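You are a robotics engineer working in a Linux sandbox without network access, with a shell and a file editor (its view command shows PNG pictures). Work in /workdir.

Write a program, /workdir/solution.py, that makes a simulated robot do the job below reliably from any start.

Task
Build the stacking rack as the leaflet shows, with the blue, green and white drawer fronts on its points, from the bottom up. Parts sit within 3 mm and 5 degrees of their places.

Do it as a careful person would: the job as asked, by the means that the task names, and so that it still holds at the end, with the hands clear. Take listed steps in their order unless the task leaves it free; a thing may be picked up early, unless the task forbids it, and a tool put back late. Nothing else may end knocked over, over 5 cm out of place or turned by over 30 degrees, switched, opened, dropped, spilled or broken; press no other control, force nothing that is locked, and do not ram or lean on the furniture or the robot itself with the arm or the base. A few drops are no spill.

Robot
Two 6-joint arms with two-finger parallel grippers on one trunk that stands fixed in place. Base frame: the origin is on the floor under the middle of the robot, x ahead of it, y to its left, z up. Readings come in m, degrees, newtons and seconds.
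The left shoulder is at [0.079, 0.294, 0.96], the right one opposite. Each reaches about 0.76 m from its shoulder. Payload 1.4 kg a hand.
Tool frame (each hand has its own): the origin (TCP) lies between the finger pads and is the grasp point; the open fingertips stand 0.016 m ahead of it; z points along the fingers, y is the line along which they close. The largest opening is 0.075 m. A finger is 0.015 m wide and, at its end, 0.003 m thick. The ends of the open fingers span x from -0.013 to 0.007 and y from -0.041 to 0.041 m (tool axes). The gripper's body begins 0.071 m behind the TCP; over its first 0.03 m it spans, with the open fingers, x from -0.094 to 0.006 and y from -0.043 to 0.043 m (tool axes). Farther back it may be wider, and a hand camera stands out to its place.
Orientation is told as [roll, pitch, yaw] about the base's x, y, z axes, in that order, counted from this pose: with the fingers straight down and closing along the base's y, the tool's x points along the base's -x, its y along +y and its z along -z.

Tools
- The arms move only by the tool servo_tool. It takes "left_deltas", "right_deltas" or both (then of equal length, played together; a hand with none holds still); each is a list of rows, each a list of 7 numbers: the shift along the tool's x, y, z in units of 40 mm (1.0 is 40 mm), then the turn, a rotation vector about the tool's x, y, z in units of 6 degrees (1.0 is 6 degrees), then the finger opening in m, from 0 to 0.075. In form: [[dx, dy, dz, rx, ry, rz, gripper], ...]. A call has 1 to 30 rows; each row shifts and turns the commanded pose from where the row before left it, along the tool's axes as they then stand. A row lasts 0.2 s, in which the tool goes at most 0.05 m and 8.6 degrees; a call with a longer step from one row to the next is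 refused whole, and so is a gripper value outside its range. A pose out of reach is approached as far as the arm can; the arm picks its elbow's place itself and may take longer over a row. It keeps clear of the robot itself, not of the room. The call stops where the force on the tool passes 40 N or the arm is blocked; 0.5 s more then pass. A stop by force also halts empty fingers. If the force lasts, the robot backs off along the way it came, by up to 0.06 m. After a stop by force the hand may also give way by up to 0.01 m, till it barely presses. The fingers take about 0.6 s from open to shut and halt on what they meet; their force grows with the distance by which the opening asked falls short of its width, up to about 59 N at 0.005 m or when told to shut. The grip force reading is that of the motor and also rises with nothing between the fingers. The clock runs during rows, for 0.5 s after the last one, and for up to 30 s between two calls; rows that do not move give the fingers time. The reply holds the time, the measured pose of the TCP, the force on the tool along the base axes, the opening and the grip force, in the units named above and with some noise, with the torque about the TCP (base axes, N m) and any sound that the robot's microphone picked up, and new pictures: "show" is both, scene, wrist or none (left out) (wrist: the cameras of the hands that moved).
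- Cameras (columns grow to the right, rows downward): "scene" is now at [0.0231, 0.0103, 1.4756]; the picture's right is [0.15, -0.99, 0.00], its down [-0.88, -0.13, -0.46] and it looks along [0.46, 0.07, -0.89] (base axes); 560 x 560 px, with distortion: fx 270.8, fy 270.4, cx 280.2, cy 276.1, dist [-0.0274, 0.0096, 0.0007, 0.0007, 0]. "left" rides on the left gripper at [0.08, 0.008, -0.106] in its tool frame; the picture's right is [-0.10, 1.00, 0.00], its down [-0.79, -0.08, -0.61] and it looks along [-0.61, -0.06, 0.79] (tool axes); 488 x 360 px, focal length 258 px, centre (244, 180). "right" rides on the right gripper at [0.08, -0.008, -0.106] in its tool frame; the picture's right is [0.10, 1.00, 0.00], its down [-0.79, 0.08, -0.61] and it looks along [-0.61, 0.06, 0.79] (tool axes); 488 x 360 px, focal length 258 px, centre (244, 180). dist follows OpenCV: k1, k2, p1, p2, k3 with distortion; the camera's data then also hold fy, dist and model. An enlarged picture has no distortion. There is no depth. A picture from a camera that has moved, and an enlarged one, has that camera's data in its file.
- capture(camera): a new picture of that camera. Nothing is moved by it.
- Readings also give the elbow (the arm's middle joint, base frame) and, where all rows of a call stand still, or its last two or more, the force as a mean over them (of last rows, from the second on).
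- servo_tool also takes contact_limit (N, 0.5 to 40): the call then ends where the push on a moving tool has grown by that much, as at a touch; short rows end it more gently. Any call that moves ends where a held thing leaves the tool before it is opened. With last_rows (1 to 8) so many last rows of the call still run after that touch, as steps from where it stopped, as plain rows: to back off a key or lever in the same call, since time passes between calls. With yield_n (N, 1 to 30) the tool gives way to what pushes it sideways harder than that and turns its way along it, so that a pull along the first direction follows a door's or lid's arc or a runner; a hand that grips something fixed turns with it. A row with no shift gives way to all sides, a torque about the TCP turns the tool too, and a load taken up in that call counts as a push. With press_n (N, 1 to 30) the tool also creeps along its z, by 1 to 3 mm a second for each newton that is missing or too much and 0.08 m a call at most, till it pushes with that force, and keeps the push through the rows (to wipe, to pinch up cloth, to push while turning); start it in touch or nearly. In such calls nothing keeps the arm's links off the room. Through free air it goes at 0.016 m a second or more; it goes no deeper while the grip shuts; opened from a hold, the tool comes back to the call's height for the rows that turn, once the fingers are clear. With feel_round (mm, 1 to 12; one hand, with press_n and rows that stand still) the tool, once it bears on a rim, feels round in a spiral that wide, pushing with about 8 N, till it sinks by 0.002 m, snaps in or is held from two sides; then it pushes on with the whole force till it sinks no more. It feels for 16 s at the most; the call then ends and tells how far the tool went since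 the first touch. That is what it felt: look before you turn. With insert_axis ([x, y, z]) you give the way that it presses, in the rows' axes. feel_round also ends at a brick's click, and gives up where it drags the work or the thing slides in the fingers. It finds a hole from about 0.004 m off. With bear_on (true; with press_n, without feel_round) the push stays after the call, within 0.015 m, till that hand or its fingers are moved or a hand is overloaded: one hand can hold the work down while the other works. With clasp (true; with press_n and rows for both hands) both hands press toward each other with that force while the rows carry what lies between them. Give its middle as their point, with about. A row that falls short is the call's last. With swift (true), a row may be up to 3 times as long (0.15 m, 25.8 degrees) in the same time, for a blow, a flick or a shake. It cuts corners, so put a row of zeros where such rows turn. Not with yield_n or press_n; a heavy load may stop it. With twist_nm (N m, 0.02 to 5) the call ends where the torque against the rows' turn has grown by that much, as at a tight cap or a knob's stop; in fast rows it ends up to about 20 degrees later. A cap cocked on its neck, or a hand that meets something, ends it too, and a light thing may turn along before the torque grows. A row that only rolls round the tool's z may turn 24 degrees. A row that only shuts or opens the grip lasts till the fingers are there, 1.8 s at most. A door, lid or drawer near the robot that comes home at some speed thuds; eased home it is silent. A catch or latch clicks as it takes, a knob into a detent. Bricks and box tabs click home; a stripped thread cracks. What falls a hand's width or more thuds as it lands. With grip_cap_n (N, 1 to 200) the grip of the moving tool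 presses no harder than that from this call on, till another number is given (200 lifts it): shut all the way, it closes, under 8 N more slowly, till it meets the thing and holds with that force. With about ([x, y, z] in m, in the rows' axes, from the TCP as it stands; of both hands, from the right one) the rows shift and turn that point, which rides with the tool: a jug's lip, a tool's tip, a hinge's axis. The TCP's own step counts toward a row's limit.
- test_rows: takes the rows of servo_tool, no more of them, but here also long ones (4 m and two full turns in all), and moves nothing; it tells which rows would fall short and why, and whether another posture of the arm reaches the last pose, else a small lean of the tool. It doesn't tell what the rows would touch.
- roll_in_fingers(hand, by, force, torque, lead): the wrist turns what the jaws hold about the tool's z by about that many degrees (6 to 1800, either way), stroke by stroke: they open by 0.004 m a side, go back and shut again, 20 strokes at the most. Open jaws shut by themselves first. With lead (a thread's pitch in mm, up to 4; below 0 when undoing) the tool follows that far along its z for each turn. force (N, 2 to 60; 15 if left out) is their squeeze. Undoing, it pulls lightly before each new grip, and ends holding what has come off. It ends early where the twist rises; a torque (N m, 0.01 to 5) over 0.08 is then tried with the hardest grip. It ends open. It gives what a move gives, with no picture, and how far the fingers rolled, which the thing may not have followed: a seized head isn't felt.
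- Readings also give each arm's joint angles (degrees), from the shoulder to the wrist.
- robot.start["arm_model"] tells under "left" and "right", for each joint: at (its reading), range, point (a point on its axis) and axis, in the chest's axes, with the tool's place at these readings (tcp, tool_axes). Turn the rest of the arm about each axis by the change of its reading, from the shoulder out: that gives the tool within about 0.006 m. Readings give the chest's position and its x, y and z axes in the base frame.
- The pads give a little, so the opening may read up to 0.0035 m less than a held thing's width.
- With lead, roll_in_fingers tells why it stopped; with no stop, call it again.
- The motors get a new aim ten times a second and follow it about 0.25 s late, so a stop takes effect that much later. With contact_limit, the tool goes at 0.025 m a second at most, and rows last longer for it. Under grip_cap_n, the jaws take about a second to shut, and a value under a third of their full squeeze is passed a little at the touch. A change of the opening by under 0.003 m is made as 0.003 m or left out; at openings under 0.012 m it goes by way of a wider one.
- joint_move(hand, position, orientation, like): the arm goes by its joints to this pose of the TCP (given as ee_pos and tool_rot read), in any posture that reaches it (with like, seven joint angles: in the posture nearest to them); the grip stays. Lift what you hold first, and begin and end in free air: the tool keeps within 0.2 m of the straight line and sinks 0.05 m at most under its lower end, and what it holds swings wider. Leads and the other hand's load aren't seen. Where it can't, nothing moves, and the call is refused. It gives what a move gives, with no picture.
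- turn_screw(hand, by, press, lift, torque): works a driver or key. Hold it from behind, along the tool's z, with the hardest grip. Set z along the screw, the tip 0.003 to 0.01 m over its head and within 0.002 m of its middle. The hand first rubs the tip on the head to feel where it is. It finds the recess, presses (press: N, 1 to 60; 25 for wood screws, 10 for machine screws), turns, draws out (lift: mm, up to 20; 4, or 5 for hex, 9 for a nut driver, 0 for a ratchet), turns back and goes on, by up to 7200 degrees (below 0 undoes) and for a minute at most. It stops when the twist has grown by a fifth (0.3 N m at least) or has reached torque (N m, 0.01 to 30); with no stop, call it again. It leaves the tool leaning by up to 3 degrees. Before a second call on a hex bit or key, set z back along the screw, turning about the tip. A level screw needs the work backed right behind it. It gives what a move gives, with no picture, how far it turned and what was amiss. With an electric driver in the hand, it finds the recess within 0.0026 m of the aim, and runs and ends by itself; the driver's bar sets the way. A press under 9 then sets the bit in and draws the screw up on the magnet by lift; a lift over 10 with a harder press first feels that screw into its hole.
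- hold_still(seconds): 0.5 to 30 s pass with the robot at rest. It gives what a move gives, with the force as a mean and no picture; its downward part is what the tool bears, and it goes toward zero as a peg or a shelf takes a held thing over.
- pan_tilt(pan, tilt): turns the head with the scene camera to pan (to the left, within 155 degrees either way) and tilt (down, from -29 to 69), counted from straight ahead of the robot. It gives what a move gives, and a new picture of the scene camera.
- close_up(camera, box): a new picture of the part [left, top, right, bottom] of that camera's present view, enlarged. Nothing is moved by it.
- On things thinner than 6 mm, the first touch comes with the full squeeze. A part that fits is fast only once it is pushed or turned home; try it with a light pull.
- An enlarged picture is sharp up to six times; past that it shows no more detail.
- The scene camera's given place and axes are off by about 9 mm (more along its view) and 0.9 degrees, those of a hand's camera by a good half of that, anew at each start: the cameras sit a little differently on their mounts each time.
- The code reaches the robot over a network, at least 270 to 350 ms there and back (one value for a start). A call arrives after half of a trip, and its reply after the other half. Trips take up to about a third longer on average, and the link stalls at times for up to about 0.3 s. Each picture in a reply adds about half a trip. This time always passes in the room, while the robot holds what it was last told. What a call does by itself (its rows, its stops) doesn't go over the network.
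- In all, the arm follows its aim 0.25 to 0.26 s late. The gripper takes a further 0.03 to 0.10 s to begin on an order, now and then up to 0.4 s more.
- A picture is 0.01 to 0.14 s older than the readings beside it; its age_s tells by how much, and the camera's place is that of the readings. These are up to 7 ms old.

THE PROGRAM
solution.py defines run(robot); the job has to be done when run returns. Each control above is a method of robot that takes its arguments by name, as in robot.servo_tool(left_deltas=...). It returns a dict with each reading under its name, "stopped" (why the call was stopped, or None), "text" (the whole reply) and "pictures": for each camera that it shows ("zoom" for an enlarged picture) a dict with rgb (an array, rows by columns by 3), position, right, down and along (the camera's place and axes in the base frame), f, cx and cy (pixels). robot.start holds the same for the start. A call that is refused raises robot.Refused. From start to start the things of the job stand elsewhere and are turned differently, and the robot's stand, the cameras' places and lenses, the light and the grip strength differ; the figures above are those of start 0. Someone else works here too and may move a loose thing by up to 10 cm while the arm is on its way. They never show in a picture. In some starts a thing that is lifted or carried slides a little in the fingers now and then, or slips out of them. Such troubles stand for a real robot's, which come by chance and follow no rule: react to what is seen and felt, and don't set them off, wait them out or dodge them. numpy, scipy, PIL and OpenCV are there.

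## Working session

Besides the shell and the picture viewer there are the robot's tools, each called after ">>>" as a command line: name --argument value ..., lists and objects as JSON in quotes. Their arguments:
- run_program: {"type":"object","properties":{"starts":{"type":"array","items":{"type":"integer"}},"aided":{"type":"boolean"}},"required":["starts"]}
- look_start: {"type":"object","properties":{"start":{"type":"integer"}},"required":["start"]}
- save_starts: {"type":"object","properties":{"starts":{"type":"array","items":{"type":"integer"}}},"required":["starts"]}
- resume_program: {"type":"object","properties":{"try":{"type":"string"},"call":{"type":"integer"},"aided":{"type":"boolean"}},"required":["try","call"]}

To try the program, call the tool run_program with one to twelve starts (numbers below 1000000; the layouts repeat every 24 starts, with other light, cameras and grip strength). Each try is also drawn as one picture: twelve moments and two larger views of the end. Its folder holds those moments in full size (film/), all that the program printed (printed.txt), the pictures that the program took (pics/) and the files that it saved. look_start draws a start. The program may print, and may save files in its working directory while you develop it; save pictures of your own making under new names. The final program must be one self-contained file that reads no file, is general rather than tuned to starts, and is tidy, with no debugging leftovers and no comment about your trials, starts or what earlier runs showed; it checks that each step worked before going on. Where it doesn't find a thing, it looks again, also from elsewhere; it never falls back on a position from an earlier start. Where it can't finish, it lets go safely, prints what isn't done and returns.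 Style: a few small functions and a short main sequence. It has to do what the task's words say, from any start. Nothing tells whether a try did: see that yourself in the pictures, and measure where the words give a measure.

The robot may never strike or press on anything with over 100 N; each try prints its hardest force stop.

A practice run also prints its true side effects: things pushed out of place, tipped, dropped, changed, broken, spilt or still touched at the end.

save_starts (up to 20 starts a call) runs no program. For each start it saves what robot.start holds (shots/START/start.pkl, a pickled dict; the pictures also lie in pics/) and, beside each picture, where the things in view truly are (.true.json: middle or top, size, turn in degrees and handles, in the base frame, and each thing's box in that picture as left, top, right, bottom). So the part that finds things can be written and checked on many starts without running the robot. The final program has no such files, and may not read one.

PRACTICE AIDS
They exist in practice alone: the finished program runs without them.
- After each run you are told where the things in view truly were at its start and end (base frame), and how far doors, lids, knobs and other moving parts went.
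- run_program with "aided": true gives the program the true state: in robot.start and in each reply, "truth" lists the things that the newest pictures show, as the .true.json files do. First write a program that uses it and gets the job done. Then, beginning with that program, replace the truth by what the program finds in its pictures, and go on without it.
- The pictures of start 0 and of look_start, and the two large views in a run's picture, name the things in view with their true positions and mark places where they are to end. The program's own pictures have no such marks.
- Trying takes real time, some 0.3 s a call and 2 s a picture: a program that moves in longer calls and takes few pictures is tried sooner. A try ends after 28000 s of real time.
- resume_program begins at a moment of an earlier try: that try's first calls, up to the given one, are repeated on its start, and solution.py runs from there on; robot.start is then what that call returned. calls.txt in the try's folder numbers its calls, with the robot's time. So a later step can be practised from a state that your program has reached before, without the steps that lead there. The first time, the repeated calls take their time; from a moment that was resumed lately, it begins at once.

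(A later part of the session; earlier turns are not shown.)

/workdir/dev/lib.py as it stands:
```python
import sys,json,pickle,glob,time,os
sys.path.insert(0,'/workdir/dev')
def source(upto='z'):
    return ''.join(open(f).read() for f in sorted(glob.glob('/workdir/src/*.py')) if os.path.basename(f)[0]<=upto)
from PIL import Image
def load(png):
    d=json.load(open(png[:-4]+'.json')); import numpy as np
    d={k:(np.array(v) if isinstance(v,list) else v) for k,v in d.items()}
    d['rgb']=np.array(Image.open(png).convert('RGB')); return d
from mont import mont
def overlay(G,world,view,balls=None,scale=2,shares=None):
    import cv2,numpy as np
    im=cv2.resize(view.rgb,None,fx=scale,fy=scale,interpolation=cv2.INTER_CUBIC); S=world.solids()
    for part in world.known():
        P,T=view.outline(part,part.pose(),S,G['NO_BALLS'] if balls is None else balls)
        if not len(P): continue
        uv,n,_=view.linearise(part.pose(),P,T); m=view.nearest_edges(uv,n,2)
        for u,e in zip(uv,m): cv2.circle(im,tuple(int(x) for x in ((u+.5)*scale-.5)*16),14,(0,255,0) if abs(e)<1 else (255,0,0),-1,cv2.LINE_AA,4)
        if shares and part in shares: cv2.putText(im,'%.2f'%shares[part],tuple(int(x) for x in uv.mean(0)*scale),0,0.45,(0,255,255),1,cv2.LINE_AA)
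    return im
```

View /workdir/v/a.png

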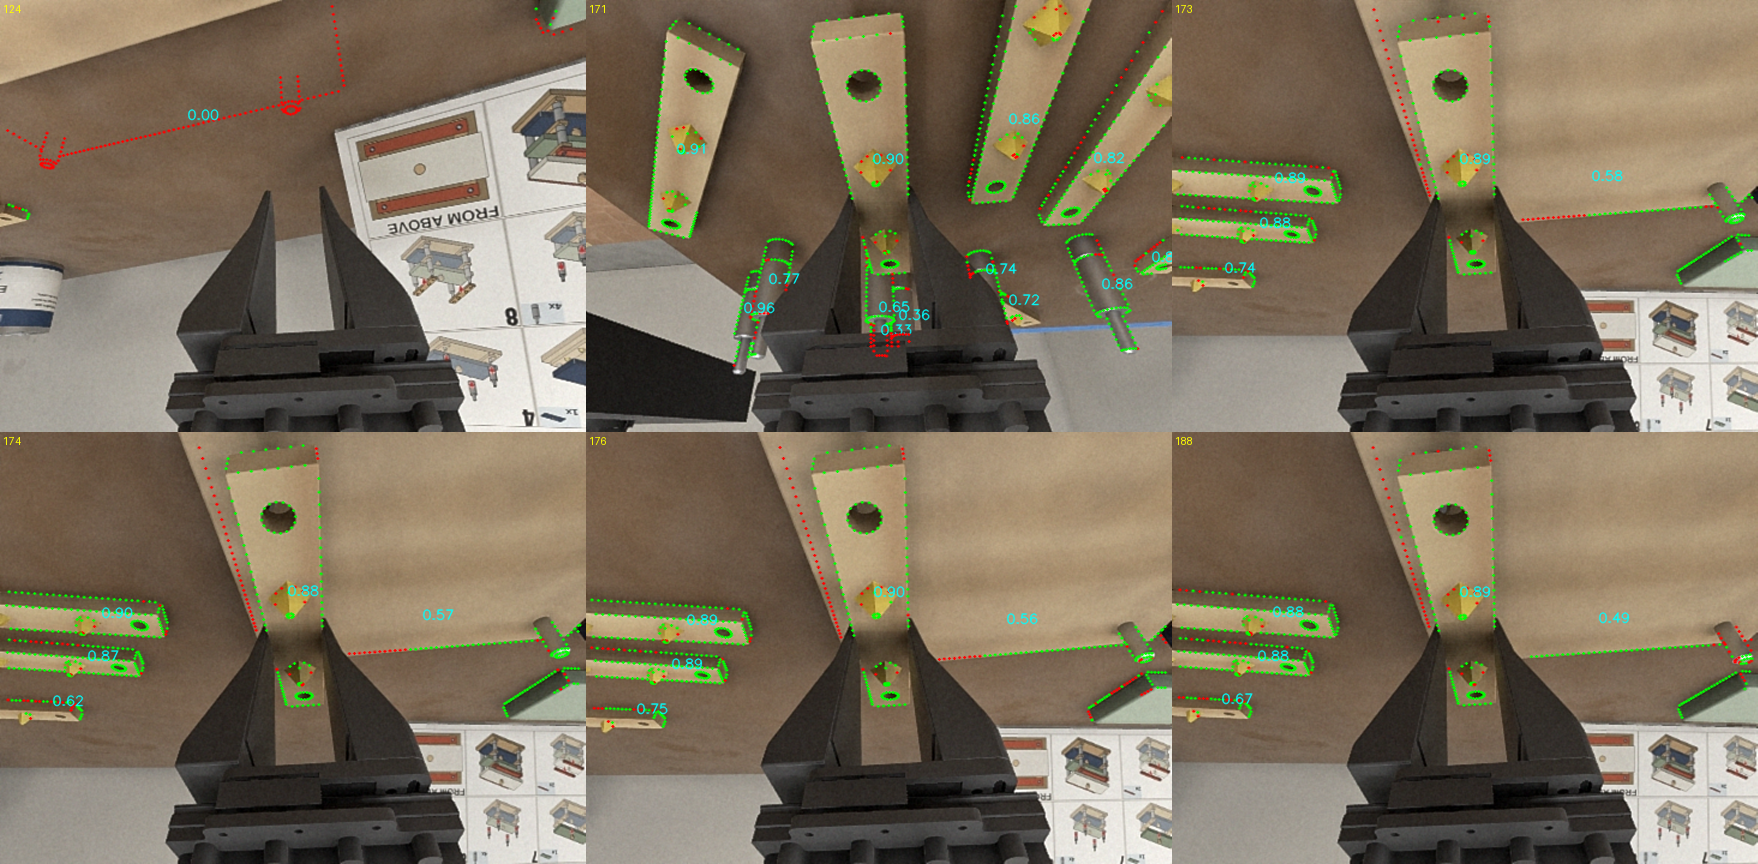

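```bash
cd /workdir/dev; sed -n '/^\[260\] >> clasp/,/^\[305\]/p' ../runs/017_start107/dev.log | cut -c1-150 | grep -v "^\[29[0-9]\]\|^\[30[0-3]\]"; sed -n '/^\[349\] >> clasp/,/^\[362\]/p' ../runs/017_start107/dev.log | cut -c1-150; SC=1.2 COLS=3 SHOW="272 275 282 284 285 361" python3 replay.py 017_start107 >/dev/null
```

```text
[260] >> clasp left ti5 cost 0.8 skew 0 pitch 26 at [0.25 0.25 0.74] grip [21. -0. 24.] t=812
[261]   see cam0.9mm/0.20 ti4:0.84 po17:0.87 po19:0.91 ba0:0.75 po18:0.91 bl1:0.47 ra7:0.86 po16:0.82 ra6:0.59 ra11:0.77 *ti5:0.84
[262]   see cam0.6mm/0.17 ti4:0.78 po18:0.76 po19:0.84 po17:0.81 ba0:0.70 ra7:0.83 *ti5:0.77
[263]   see cam0.6mm/0.23 ti4:0.70 po18:0.82 po19:0.85 po17:0.91 ba0:0.63 ra7:0.82 *ti5:0.75
[266]   see cam0.4mm/0.04 ti4:0.82 po17:0.87 po19:0.88 po18:0.91 ba0:0.72 ra7:0.85 *ti5:0.92 inhand [-1.9  0.  -0.8 -0.2  0.6 -0.2]
[266] >> put ti5 [0.54 0.22 0.92] t=830
[267]   see cam0.8mm/0.14 wh3:0.93 po17:0.54 *ti5:0.89 inhand [-0.  -0.1 -0.  -0.1  0.   0.1]
[268]   see cam0.2mm/0.08 wh3:0.84 *ti5:0.91 inhand [ 0.1  0.   0.  -0.  -0.   0.1]
[268]   misfit 1.2 17.0
[269]   see cam0.9mm/0.27 wh3:0.89 ba0:1.00 po17:0.59 *ti5:0.90 inhand [ 0.  0.  0. -0. -0.  0.]
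[269]   misfit 1.9 22.1
[270]   see cam0.3mm/0.05 wh3:0.84 *ti5:0.90 inhand [ 0.  -0.1 -0.  -0.1 -0.   0.1]
[270]   misfit 1.9 24.9
[271]   see cam0.2mm/0.05 wh3:0.90 ba0:0.98 *ti5:0.91 inhand [-0.  -0.   0.1 -0.   0.   0. ]
[271]   misfit 1.7 21.5
[272]   see cam1.0mm/0.35 wh3:0.87 ba0:0.70 *ti5:0.90 inhand [-0.  -0.  -0.1 -0.  -0.   0.1]
[272]   misfit 0.7 23.9
[273]   see cam0.8mm/0.38 wh3:0.78 ba0:0.85 *ti5:0.91 inhand [0.  0.  0.1 0.  0.  0. ]
[273]   misfit 0.8 11.6
[273] >> release width 23.0 t=852
[275]   see cam2.6mm/0.44 wh3:0.96 ra8:0.86 ba0:0.93 po15:0.59 po17:0.74 *ti5:0.93
[275]   misfit 1.9 -0.8
[275] == fit done 18
[275] >> clasp left ti4 cost 1.3 skew 0 pitch 10 at [0.31 0.23 0.74] grip [-27.   0.  23.] t=857
[276]   see cam1.3mm/0.22 ba0:0.97 po18:0.91 po19:0.67 ra6:0.30 po16:0.81 po17:0.85 bl1:0.54 ra11:0.84 ra7:0.70 ra10:0.76 *ti4:0.87
[277]   see cam0.5mm/0.21 ba0:0.95 po19:0.73 po18:0.96 ra7:0.54 ra6:0.46 ra11:0.90 bl1:0.12 *ti4:0.79
[278]   see cam0.6mm/0.18 ba0:0.93 po19:0.85 po18:0.95 ra7:0.65 ra6:0.45 bl1:0.08 ra11:0.81 *ti4:0.79
[281]   see cam0.5mm/0.12 ba0:0.97 po19:0.80 po18:0.82 ra6:0.39 ra7:0.75 bl1:0.29 *ti4:0.96 inhand [-2.3  0.3 -2.4 -0.1  0.5  0.4]
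[281] >> put ti4 [0.43 0.15 0.92] t=874
[282]   see cam0.7mm/0.23 wh3:0.93 ti5:0.91 bl1:0.98 po15:0.85 gr2:0.22 *ti4:0.97 inhand [-0.9  0.  -0.2 -0.  -0.2 -0. ]
[283]   see cam0.4mm/0.16 wh3:0.88 ti5:0.89 bl1:0.99 po15:0.86 *ti4:0.97 inhand [-0.7  0.  -0.1 -0.  -0.2 -0. ]
[283]   misfit 0.5 20.2
[284]   see cam0.8mm/0.14 wh3:0.89 ti5:0.82 po15:0.81 bl1:0.99 *ti4:0.97 inhand [-0.5  0.  -0.2 -0.   0.  -0. ]
[284]   misfit 1.1 14.0
[285]   see cam0.3mm/0.08 wh3:0.85 ti5:0.91 po15:0.86 bl1:0.97 *ti4:0.98 inhand [-0.3 -0.  -0.1 -0.  -0.1 -0. ]
[286]   see cam0.8mm/0.16 wh3:0.85 ti5:0.92 po15:0.86 bl1:0.97 *ti4:0.98 inhand [-0.3 -0.   0.  -0.  -0.1 -0. ]
[286]   misfit 0.4 22.5
[287]   see cam0.9mm/0.25 wh3:0.94 ti5:0.84 po15:0.80 *ti4:0.98 inhand [-0.2 -0.   0.  -0.  -0.1 -0. ]
[287]   misfit 0.8 14.1
[288]   see cam1.4mm/0.26 wh3:0.90 ti5:0.91 po15:0.86 bl1:0.94 *ti4:0.98 inhand [-0.2 -0.   0.  -0.  -0.1 -0. ]
[289]   see cam1.3mm/0.19 wh3:0.86 ti5:0.88 po15:0.87 bl1:0.92 *ti4:0.99 inhand [-0.1 -0.   0.1 -0.  -0.1 -0. ]
[289]   misfit 3.1 23.4
[304]   see cam0.9mm/0.22 wh3:0.91 ti5:0.88 po15:0.82 *ti4:0.99 inhand [-0.   0.  -0.1  0.  -0.1  0. ]
[304]   misfit 1.1 15.2
[305]   see cam0.2mm/0.06 wh3:0.94 ti5:0.86 po15:0.85 *ti4:0.99 inhand [-0.  -0.   0.  -0.  -0.1 -0. ]
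[349] >> clasp left ti4 cost 0.7 skew 0 pitch 10 at [0.37 0.51 0.74] grip [-2.  0. 23.] t=1059
[350]   see cam1.0mm/0.24 *ti4:0.97
[351]   see cam0.6mm/0.08 *ti4:0.97
[354]   see cam0.0mm/0.00 *ti4:0.98 inhand [-0.3  0.2 -0.9 -0.   0.   0.1]
[354] >> put ti4 [0.43 0.16 0.92] t=1070
[355]   see cam1.4mm/0.15 wh3:0.58 ti5:0.22 po15:0.50 *ti4:0.94 inhand [-0.3  0.  -0.  -0.  -0.1 -0. ]
[356]   see cam0.8mm/0.33 wh3:0.61 ti5:0.29 po15:0.35 *ti4:0.98 inhand [-0.1  0.  -0.1 -0.   0.   0. ]
[356]   misfit 2.4 22.5
[357]   see cam0.5mm/0.10 wh3:0.49 ti5:0.25 bl1:1.00 po15:0.50 *ti4:0.97 inhand [-0.   0.  -0.1 -0.1  0.1  0. ]
[357]   misfit 0.1 20.3
[358]   see cam0.7mm/0.17 wh3:0.72 ti5:0.29 po15:0.56 *ti4:0.97 inhand [-0.1  0.  -0.1 -0.   0.1  0. ]
[358]   misfit 1.1 13.3
[358] >> release width 23.0 t=1085
[360]   see cam1.3mm/0.34 wh3:0.95 ti5:0.85 po17:0.65 po15:0.81 *ti4:0.68
[360]   misfit 1.6 -3.7
[360] == fit done 19
[360] == true_up done 19
[361]   see cam1.1mm/0.24 ti5:0.79 ti4:0.58 po14:0.88 po17:0.77 po15:0.79 *wh3:0.95
[361] >> centre [ 3.43  1.8  -0.56] t=1093
[362]   see cam1.8mm/0.34 ti5:0.77 ti4:0.37 po15:0.69 po17:0.79 *wh3:0.95
```

View /workdir/v/a.png

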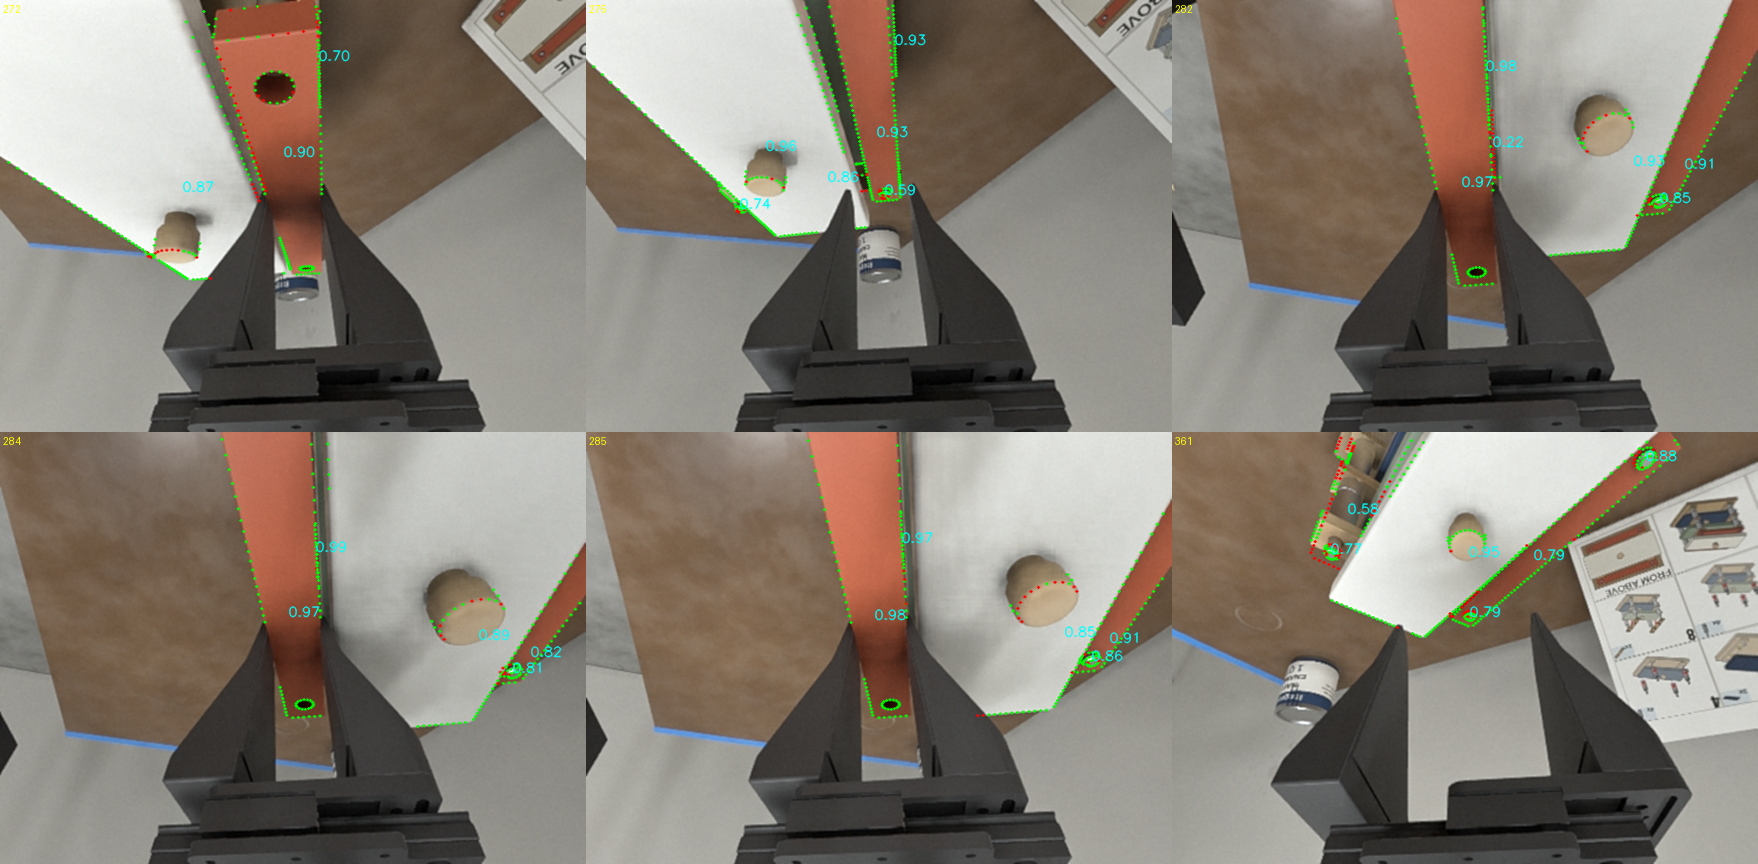

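```bash
cd /workdir; ls; ls src dev runs; wc -l src/*.py; cat src/a_geometry.py src/b_shapes.py src/c_filter.py
```

```text
dev
lay
pics
runs
shots
solution.py
src
start0
v
dev:
an1.py
an2.py
an3.py
an4.py
an5.py
base_exp.py
build.py
cal1.py
cal2.py
cal3.py
cal4.py
dbgroute.py
dims.py
dims2.py
ed.py
fake.py
fit0.py
fric.py
full.py
hooks.py
jt.py
kin.py
layout.pkl
lib.py
maps.npz
meas.py
meas2.py
mont.py
off.py
ortho.py
plot.py
reach.py
relayout.py
replay.py
sim.py
sites.py
sm.sh
stiff.py
t1.py
t2.py
tr.py
x1.py
x2.py
x3.py
x4.py
x5.py

runs:
002_start1
003_start0
004_start0
005_start0
006_start24
006_start25
006_start26
006_start27
006_start28
006_start29
006_start30
006_start31
006_start32
006_start33
006_start34
006_start35
007_start2
007_start7
008_start2
009_start1
009_start7
010_start1
011_start50
011_start57
012_start50
013_start48
013_start55
014_start72
014_start73
014_start74
014_start75
014_start76
014_start77
014_start78
014_start79
014_start80
014_start81
014_start82
014_start83
015_start75
016_start107
016_start97
017_start101
017_start106
017_start107
017_start97

src:
a_geometry.py
b_shapes.py
c_filter.py
d_vision.py
e_world.py
f_survey.py
g_arm.py
h_plan.py
i_hands.py
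j_job.py
  139 src/a_geometry.py
   88 src/b_shapes.py
  126 src/c_filter.py
  123 src/d_vision.py
   97 src/e_world.py
  135 src/f_survey.py
  221 src/g_arm.py
  197 src/h_plan.py
  180 src/i_hands.py
  349 src/j_job.py
 1655 total
"""Builds the stacking rack: rails, drawer fronts, posts and ties, in the leaflet's order.

One Kalman filter holds the poses of the parts, the cameras' places and the arms' errors, and is
fed by matching the parts' edges in the pictures. A planner picks grips, resting places and paths
that are in reach and clear of everything, and each move is checked by sight.
"""
import functools
import itertools

import cv2
import numpy as np
from scipy.ndimage import gaussian_filter1d
from scipy.spatial.transform import Rotation
from scipy.stats import siegelslopes

cv2.setNumThreads(1)
MM, DEG = 0.001, np.pi / 180
X, Y, Z = np.eye(3)


class Trouble(Exception):
    """A step did not work."""


# ---------------------------------------------------------------- poses

def shift(x=0.0, y=0.0, z=0.0):
    x, y, z = np.broadcast_arrays(x, y, z)
    pose = np.tile(np.eye(4), x.shape + (1, 1))
    pose[..., 0, 3], pose[..., 1, 3], pose[..., 2, 3] = x, y, z
    return pose


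def turn(axis, angle):
    """Rotation about the x (0), y (1) or z (2) axis."""
    i, j = (axis + 1) % 3, (axis + 2) % 3
    pose = np.tile(np.eye(4), np.shape(angle) + (1, 1))
    pose[..., i, i] = pose[..., j, j] = np.cos(angle)
    pose[..., j, i] = np.sin(angle)
    pose[..., i, j] = -pose[..., j, i]
    return pose


def from_step(step):
    """The pose that a shift and a rotation vector stand for."""
    pose = shift(*step[:3])
    pose[:3, :3] = Rotation.from_rotvec(np.array(step[3:])).as_matrix()
    return pose


def to_step(pose):
    return np.r_[pose[:3, 3], Rotation.from_matrix(pose[:3, :3]).as_rotvec()]


def invert(pose):
    return np.linalg.inv(pose)


def apply(pose, points):
    return points @ np.swapaxes(pose[..., :3, :3], -1, -2) + pose[..., None, :3, 3]


def upright(pose):
    return shift(*pose[:3, 3])


def bearing(vectors):
    return np.arctan2(vectors[..., 1], vectors[..., 0])


def adjoint(pose):
    """Carries a small motion from the pose's own axes to its parent's."""
    out = np.zeros((6, 6))
    out[:3, :3] = out[3:, 3:] = pose[:3, :3]
    out[:3, 3:] = np.cross(pose[:3, 3], pose[:3, :3].T).T
    return out


def norm(vectors):
    return np.sqrt(np.einsum('...i,...i', vectors, vectors))


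def unit(vectors):
    return vectors / np.maximum(norm(vectors), 1e-12)[..., None]


def spread(x, y, z, rx, ry, rz):
    """Covariance of a pose, from deviations in mm and degrees."""
    return np.diag(np.r_[np.array([x, y, z]) * MM, np.array([rx, ry, rz]) * DEG] ** 2)


# ---------------------------------------------------------------- kinematics

class Linkage:
    """An arm's ideal geometry: base turn, three pitch joints, side tilt and roll."""

    def __init__(self, model, chest):
        hub, shoulder, _, elbow, wrist, side, _ = np.array(model['point']) + chest
        axes, at = np.array(model['axis']), np.array(model['at']) * DEG
        self.hub = np.r_[hub[:2], shoulder[2]]
        self.neck = norm(shoulder - self.hub)
        self.upper, self.fore = norm(elbow - shoulder), norm(wrist - elbow)
        self.bend = at[3] - np.arccos(unit(elbow - shoulder) @ unit(wrist - elbow))
        centre = side - axes[5] * (axes[5] @ (side - wrist))
        self.drop = norm(centre - wrist)
        self.hand = np.array(model['tool_axes']) @ (np.array(model['tcp']) + chest - centre)
        ranges = np.array(model['range'])[[0, 1, 3, 4, 5, 6]] * DEG
        ranges[0], ranges[2, 0], ranges[4] = (-2.0, 2.0), self.bend, ranges[4] - np.pi / 2
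        self.low, self.high = ranges.T

    def frames(self, q):
        """The six joints' frames and the tool's, for any array of joint angles."""
        q = np.moveaxis(q, -1, 0)
        return list(itertools.accumulate([
            shift(*self.hub) @ turn(2, q[0]), shift(self.neck) @ turn(1, q[1]),
            shift(z=self.upper) @ turn(1, q[2] - self.bend), shift(z=self.fore) @ turn(1, q[3] + self.bend),
            shift(z=self.drop) @ turn(0, q[4]), turn(2, q[5]), shift(*self.hand)], np.matmul))

    def forward(self, q):
        return self.frames(q)[-1]

    def screws(self, q):
        """The motion of the tool that each joint causes, one column a joint."""
        return np.array([adjoint(f)[:, 3 + a] for f, a in zip(self.frames(q), (2, 1, 1, 1, 0, 2))]).T

    def inverse(self, pose):
        """Joint angles with the elbow up; a pose too far away gives an elbow beyond straight."""
        rot = pose[..., :3, :3]
        x, y, z = np.moveaxis(pose[..., :3, 3] - rot @ self.hand - self.hub, -1, 0)
        heading = np.arctan2(y, x)
        c, s = np.cos(heading), np.sin(heading)
        across = c[..., None] * rot[..., 1, :] - s[..., None] * rot[..., 0, :]
        pitch = np.arctan2(c * rot[..., 0, 2] + s * rot[..., 1, 2], rot[..., 2, 2]) % (2 * np.pi)
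        out, up = np.hypot(x, y) - self.neck - self.drop * np.sin(pitch), z - self.drop * np.cos(pitch)
        stretch = (out ** 2 + up ** 2 - self.upper ** 2 - self.fore ** 2) / (2 * self.upper * self.fore)
        elbow, beyond = np.arccos(np.clip(stretch, -1, 1)), np.arccosh(np.maximum(stretch, 1))
        lean = np.arctan2(out, up) - np.arctan2(self.fore * np.sin(elbow), self.upper + self.fore * np.cos(elbow))
        return np.stack([heading, lean, elbow + self.bend - beyond, pitch - lean - elbow - self.bend,
                         np.arcsin(np.clip(-across[..., 2], -1, 1)), np.arctan2(across[..., 0], across[..., 1])], -1)


# ---------------------------------------------------------------- the parts' shapes (mm)
# An edge is sampled in rows of: point, tangent, the normals of its two faces, and a radius that
# is not zero only for the outline of a barrel, whose place depends on the view.
# A solid is a row of: centre, half sizes, and the radius that rounds it as seen from above.

def edge_line(a, b, normal_a, normal_b, radius=0.0):
    count = max(2, int(norm(np.subtract(b, a)) / 4))
    points = np.linspace(a, b, count + 2)[1:-1]
    rest = np.r_[unit(np.subtract(b, a)), normal_a, normal_b, radius * MM]
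    return np.c_[points * MM, np.tile(rest, (count, 1))]


def frustum_edges(foot, top):
    """The edges between two four-cornered outlines that run anticlockwise."""
    foot, top = np.array(foot, float), np.array(top, float)
    sides = unit(np.cross(np.roll(foot, -1, 0) - foot, top - foot))
    return [edge for i in range(4) for edge in (edge_line(foot[i - 1], foot[i], -Z, sides[i - 1]),
                                                edge_line(top[i - 1], top[i], Z, sides[i - 1]),
                                                edge_line(foot[i], top[i], sides[i - 1], sides[i]))]


def slab_edges(length, width, height):
    corners = np.array([[1, 1, 0], [-1, 1, 0], [-1, -1, 0], [1, -1, 0]]) * [length / 2, width / 2, 0]
    return frustum_edges(corners, corners + height * Z)


def ring_edge(x, y, z, radius, slope_a, slope_b):
    """A circle between two faces; a slope is the angle of a face's normal above the horizon."""
    angles = np.linspace(0, 2 * np.pi, int(8 + 1.6 * radius), endpoint=False)
    out = np.c_[np.cos(angles), np.sin(angles), 0 * angles]
    normals = [out * np.cos(slope * DEG) + Z * np.sin(slope * DEG) for slope in (slope_a, slope_b)]
    return np.c_[(out * radius + [x, y, z]) * MM, np.cross(Z, out), normals[0], normals[1], 0 * angles]


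def barrel_edges(x, y, low, high, radius):
    return [edge_line((x, y, low), (x, y, high), 0 * Z, 0 * Z, side * radius) for side in (-1, 1)]


def pin_edges(x, y, low, high):
    return [*barrel_edges(x, y, low, high - 2, 5), ring_edge(x, y, high - 1.7, 5, 0, 45),
            ring_edge(x, y, high, 3.3, 90, 90)]


def point_edges(x):
    corners = np.array([X, Y, -X, -Y])
    return frustum_edges(8.1 * corners + [x, 0, 12], 1.7 * corners + [x, 0, 22])


def hole_edges(x):
    return [ring_edge(x, 0, 12, 5.4, 90, 90), ring_edge(x, 0, 0, 5.4, -90, -90)]


def slab(length, width, height):
    return [0, 0, height / 2, length / 2, width / 2, height / 2, 0]


def rod(x, y, low, high, radius):
    return [x, y, (low + high) / 2, 0, 0, (high - low) / 2, radius]


class Shape:
    """The solids and edges of a kind of part, and balls that cover the ground it stands on."""

    def __init__(self, solids, edges):
        self.solids, self.edges = np.array(solids) * MM, np.concatenate(edges)
        half = self.solids[0, 3:5] + self.solids[0, 6]
        counts = np.ceil(half / (15 * MM)).astype(int)
        x, y = (np.linspace(-1, 1, 2 * n + 1)[1::2] * size for n, size in zip(counts, half))
        self.ground = np.array([[a, b, 6 * MM, (half / counts).max()] for a in x for b in y])


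PINS = [(x, y) for x in (-85, 85) for y in (-64, 64)]
POINTS = (-28.5, 28.5)
SHAPES = {
    'base': Shape([slab(230, 176, 20), *(rod(x, y, 20, 48, 5) for x, y in PINS)],
                  [*slab_edges(230, 176, 20), *(edge for x, y in PINS for edge in pin_edges(x, y, 20, 48))]),
    'rail': Shape([slab(158, 26, 12), *(rod(x, 0, 12, 22, 5) for x in POINTS)],
                  [*slab_edges(158, 26, 12), *hole_edges(-64), *hole_edges(64),
                   *(edge for x in POINTS for edge in point_edges(x))]),
    'tie': Shape([slab(200, 25, 12)], [*slab_edges(200, 25, 12), *hole_edges(-85), *hole_edges(85)]),
    'post': Shape([rod(0, 0, 0, 62, 11), rod(0, 0, 62, 90, 5)],
                  [*barrel_edges(0, 0, 0, 62, 11), ring_edge(0, 0, 0, 11, -90, 0), ring_edge(0, 0, 19, 11, 0, 0),
                   ring_edge(0, 0, 62, 11, 0, 90), *pin_edges(0, 0, 62, 90)]),
    'front': Shape([slab(240, 90, 18), rod(0, 0, 18, 42, 11)],
                   [*slab_edges(240, 90, 18), *barrel_edges(0, 0, 29, 39, 11), ring_edge(0, 0, 41, 10.3, 30, 90)]),
}


# ---------------------------------------------------------------- what is known, and how well

class Belief:
    """The shared covariance of all unknowns; each unknown owns six numbers of it."""

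    def __init__(self):
        self.cov = np.zeros((0, 0))
        self.unknowns = []

    def add(self, unknown, cov):
        unknown.belief, unknown.slot = self, slice(len(self.cov), len(self.cov) + 6)
        self.unknowns.append(unknown)
        self.cov = np.pad(self.cov, (0, 6))
        self.loosen(unknown, cov)

    def loosen(self, unknown, cov, keep=1.0):
        """Keeps a share of what was known of the unknown, and adds doubt."""
        self.cov[unknown.slot] *= keep
        self.cov[:, unknown.slot] *= keep
        self.cov[unknown.slot, unknown.slot] += cov

    def fuse(self, jacobian, information, pull):
        cross = self.cov @ jacobian.T
        gain = cross @ np.linalg.inv(np.eye(6) + information @ jacobian @ cross)
        self.cov -= gain @ information @ cross.T
        self.cov = (self.cov + self.cov.T) / 2
        for unknown in self.unknowns:
            unknown.correct(gain[unknown.slot] @ pull)


class Angles:
    """Six unknown joint errors."""

    def __init__(self, belief, cov):
        self.value = np.zeros(6)
        belief.add(self, cov)

    def correct(self, step):
        self.value = self.value + step


class Frame:
    """An unknown pose, given in its parent's axes."""

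    def __init__(self, belief, parent, local, cov):
        self.parent, self.local = parent, local
        belief.add(self, cov)

    def correct(self, step):
        if step.any():
            self.local = self.local @ from_step(step)

    def pose(self):
        return self.parent.pose() @ self.local if self.parent else self.local

    def jacobian(self):
        """How the unknowns move this frame."""
        out = self.parent.jacobian() if self.parent else np.zeros((6, len(self.belief.cov)))
        out[:, self.slot] += adjoint(self.pose())
        return out

    def carry(self, cov, axes):
        """A covariance that is given at another pose, in this frame's own terms."""
        move = adjoint(invert(self.pose()) @ axes)
        return move @ cov @ move.T

    def attach(self, parent, pose, cov, axes):
        self.parent, self.local = parent, invert(parent.pose()) @ pose
        self.belief.loosen(self, self.carry(cov, axes), keep=0.0)


class Part(Frame):
    """A part of the rack. It is loose on the table, held by an arm, or fitted on the base."""

    def __init__(self, table, name):
        super().__init__(table.belief, table, np.eye(4), np.zeros((6, 6)))
        self.name, self.kind = name, name.split()[-1]
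        self.shape = SHAPES[self.kind]
        self.found = self.fitted = False
        self.misses = 0

    def placed(self):
        return self.shape, self.pose()


class Solids:
    """The solids of some shapes, at their poses."""

    def __init__(self, placed):
        placed = list(placed)
        self.poses = np.array([pose @ shift(*row[:3]) for shape, pose in placed for row in shape.solids]).reshape(-1, 4, 4)
        self.sizes = np.array([row[3:] for shape, _ in placed for row in shape.solids]).reshape(-1, 4)

    def distance(self, points, limit):
        """Signed distance from each point to the nearest solid, up to the limit."""
        flat = points.reshape(-1, 3)
        best = np.full(len(flat), limit)
        for pose, size in zip(self.poses, self.sizes):
            reach = np.abs(pose[:3, :3]) @ (size[:3] + size[3] * (X + Y)) + limit
            near = np.flatnonzero(np.abs(flat[:, 2] - pose[2, 3]) < reach[2])
            near = near[(np.abs(flat[near, :2] - pose[:2, 3]) < reach[:2]).all(1)]
            if len(near):
                x, y, z = (np.abs((flat[near] - pose[:3, 3]) @ pose[:3, :3]) - size[:3]).T
                best[near] = np.minimum(best[near], corner_distance(corner_distance(x, y) - size[3], z))
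        return best.reshape(points.shape[:-1])

    def hide(self, eye, points):
        """Which points lie behind a solid, as seen from the eye."""
        hidden = np.zeros(len(points), bool)
        for pose, size in zip(self.poses, self.sizes):
            start, rays = (eye - pose[:3, 3]) @ pose[:3, :3], (points - eye) @ pose[:3, :3] + 1e-12
            half = size[:3] + size[3] * (X + Y) - 0.8 * MM
            a, b = (-half - start) / rays, (half - start) / rays
            enter, leave = np.minimum(a, b).max(1).clip(0), np.maximum(a, b).min(1).clip(None, 1)
            hit = enter < leave
            if size[3] and hit.any():
                nearest = np.clip(-(rays[:, :2] @ start[:2]) / norm(rays[:, :2]) ** 2, enter, leave)
                hit &= norm(start[:2] + nearest[:, None] * rays[:, :2]) < half[0]
            hidden |= hit
        return hidden


def corner_distance(a, b):
    return np.hypot(np.maximum(a, 0), np.maximum(b, 0)) + np.minimum(np.maximum(a, b), 0)
```

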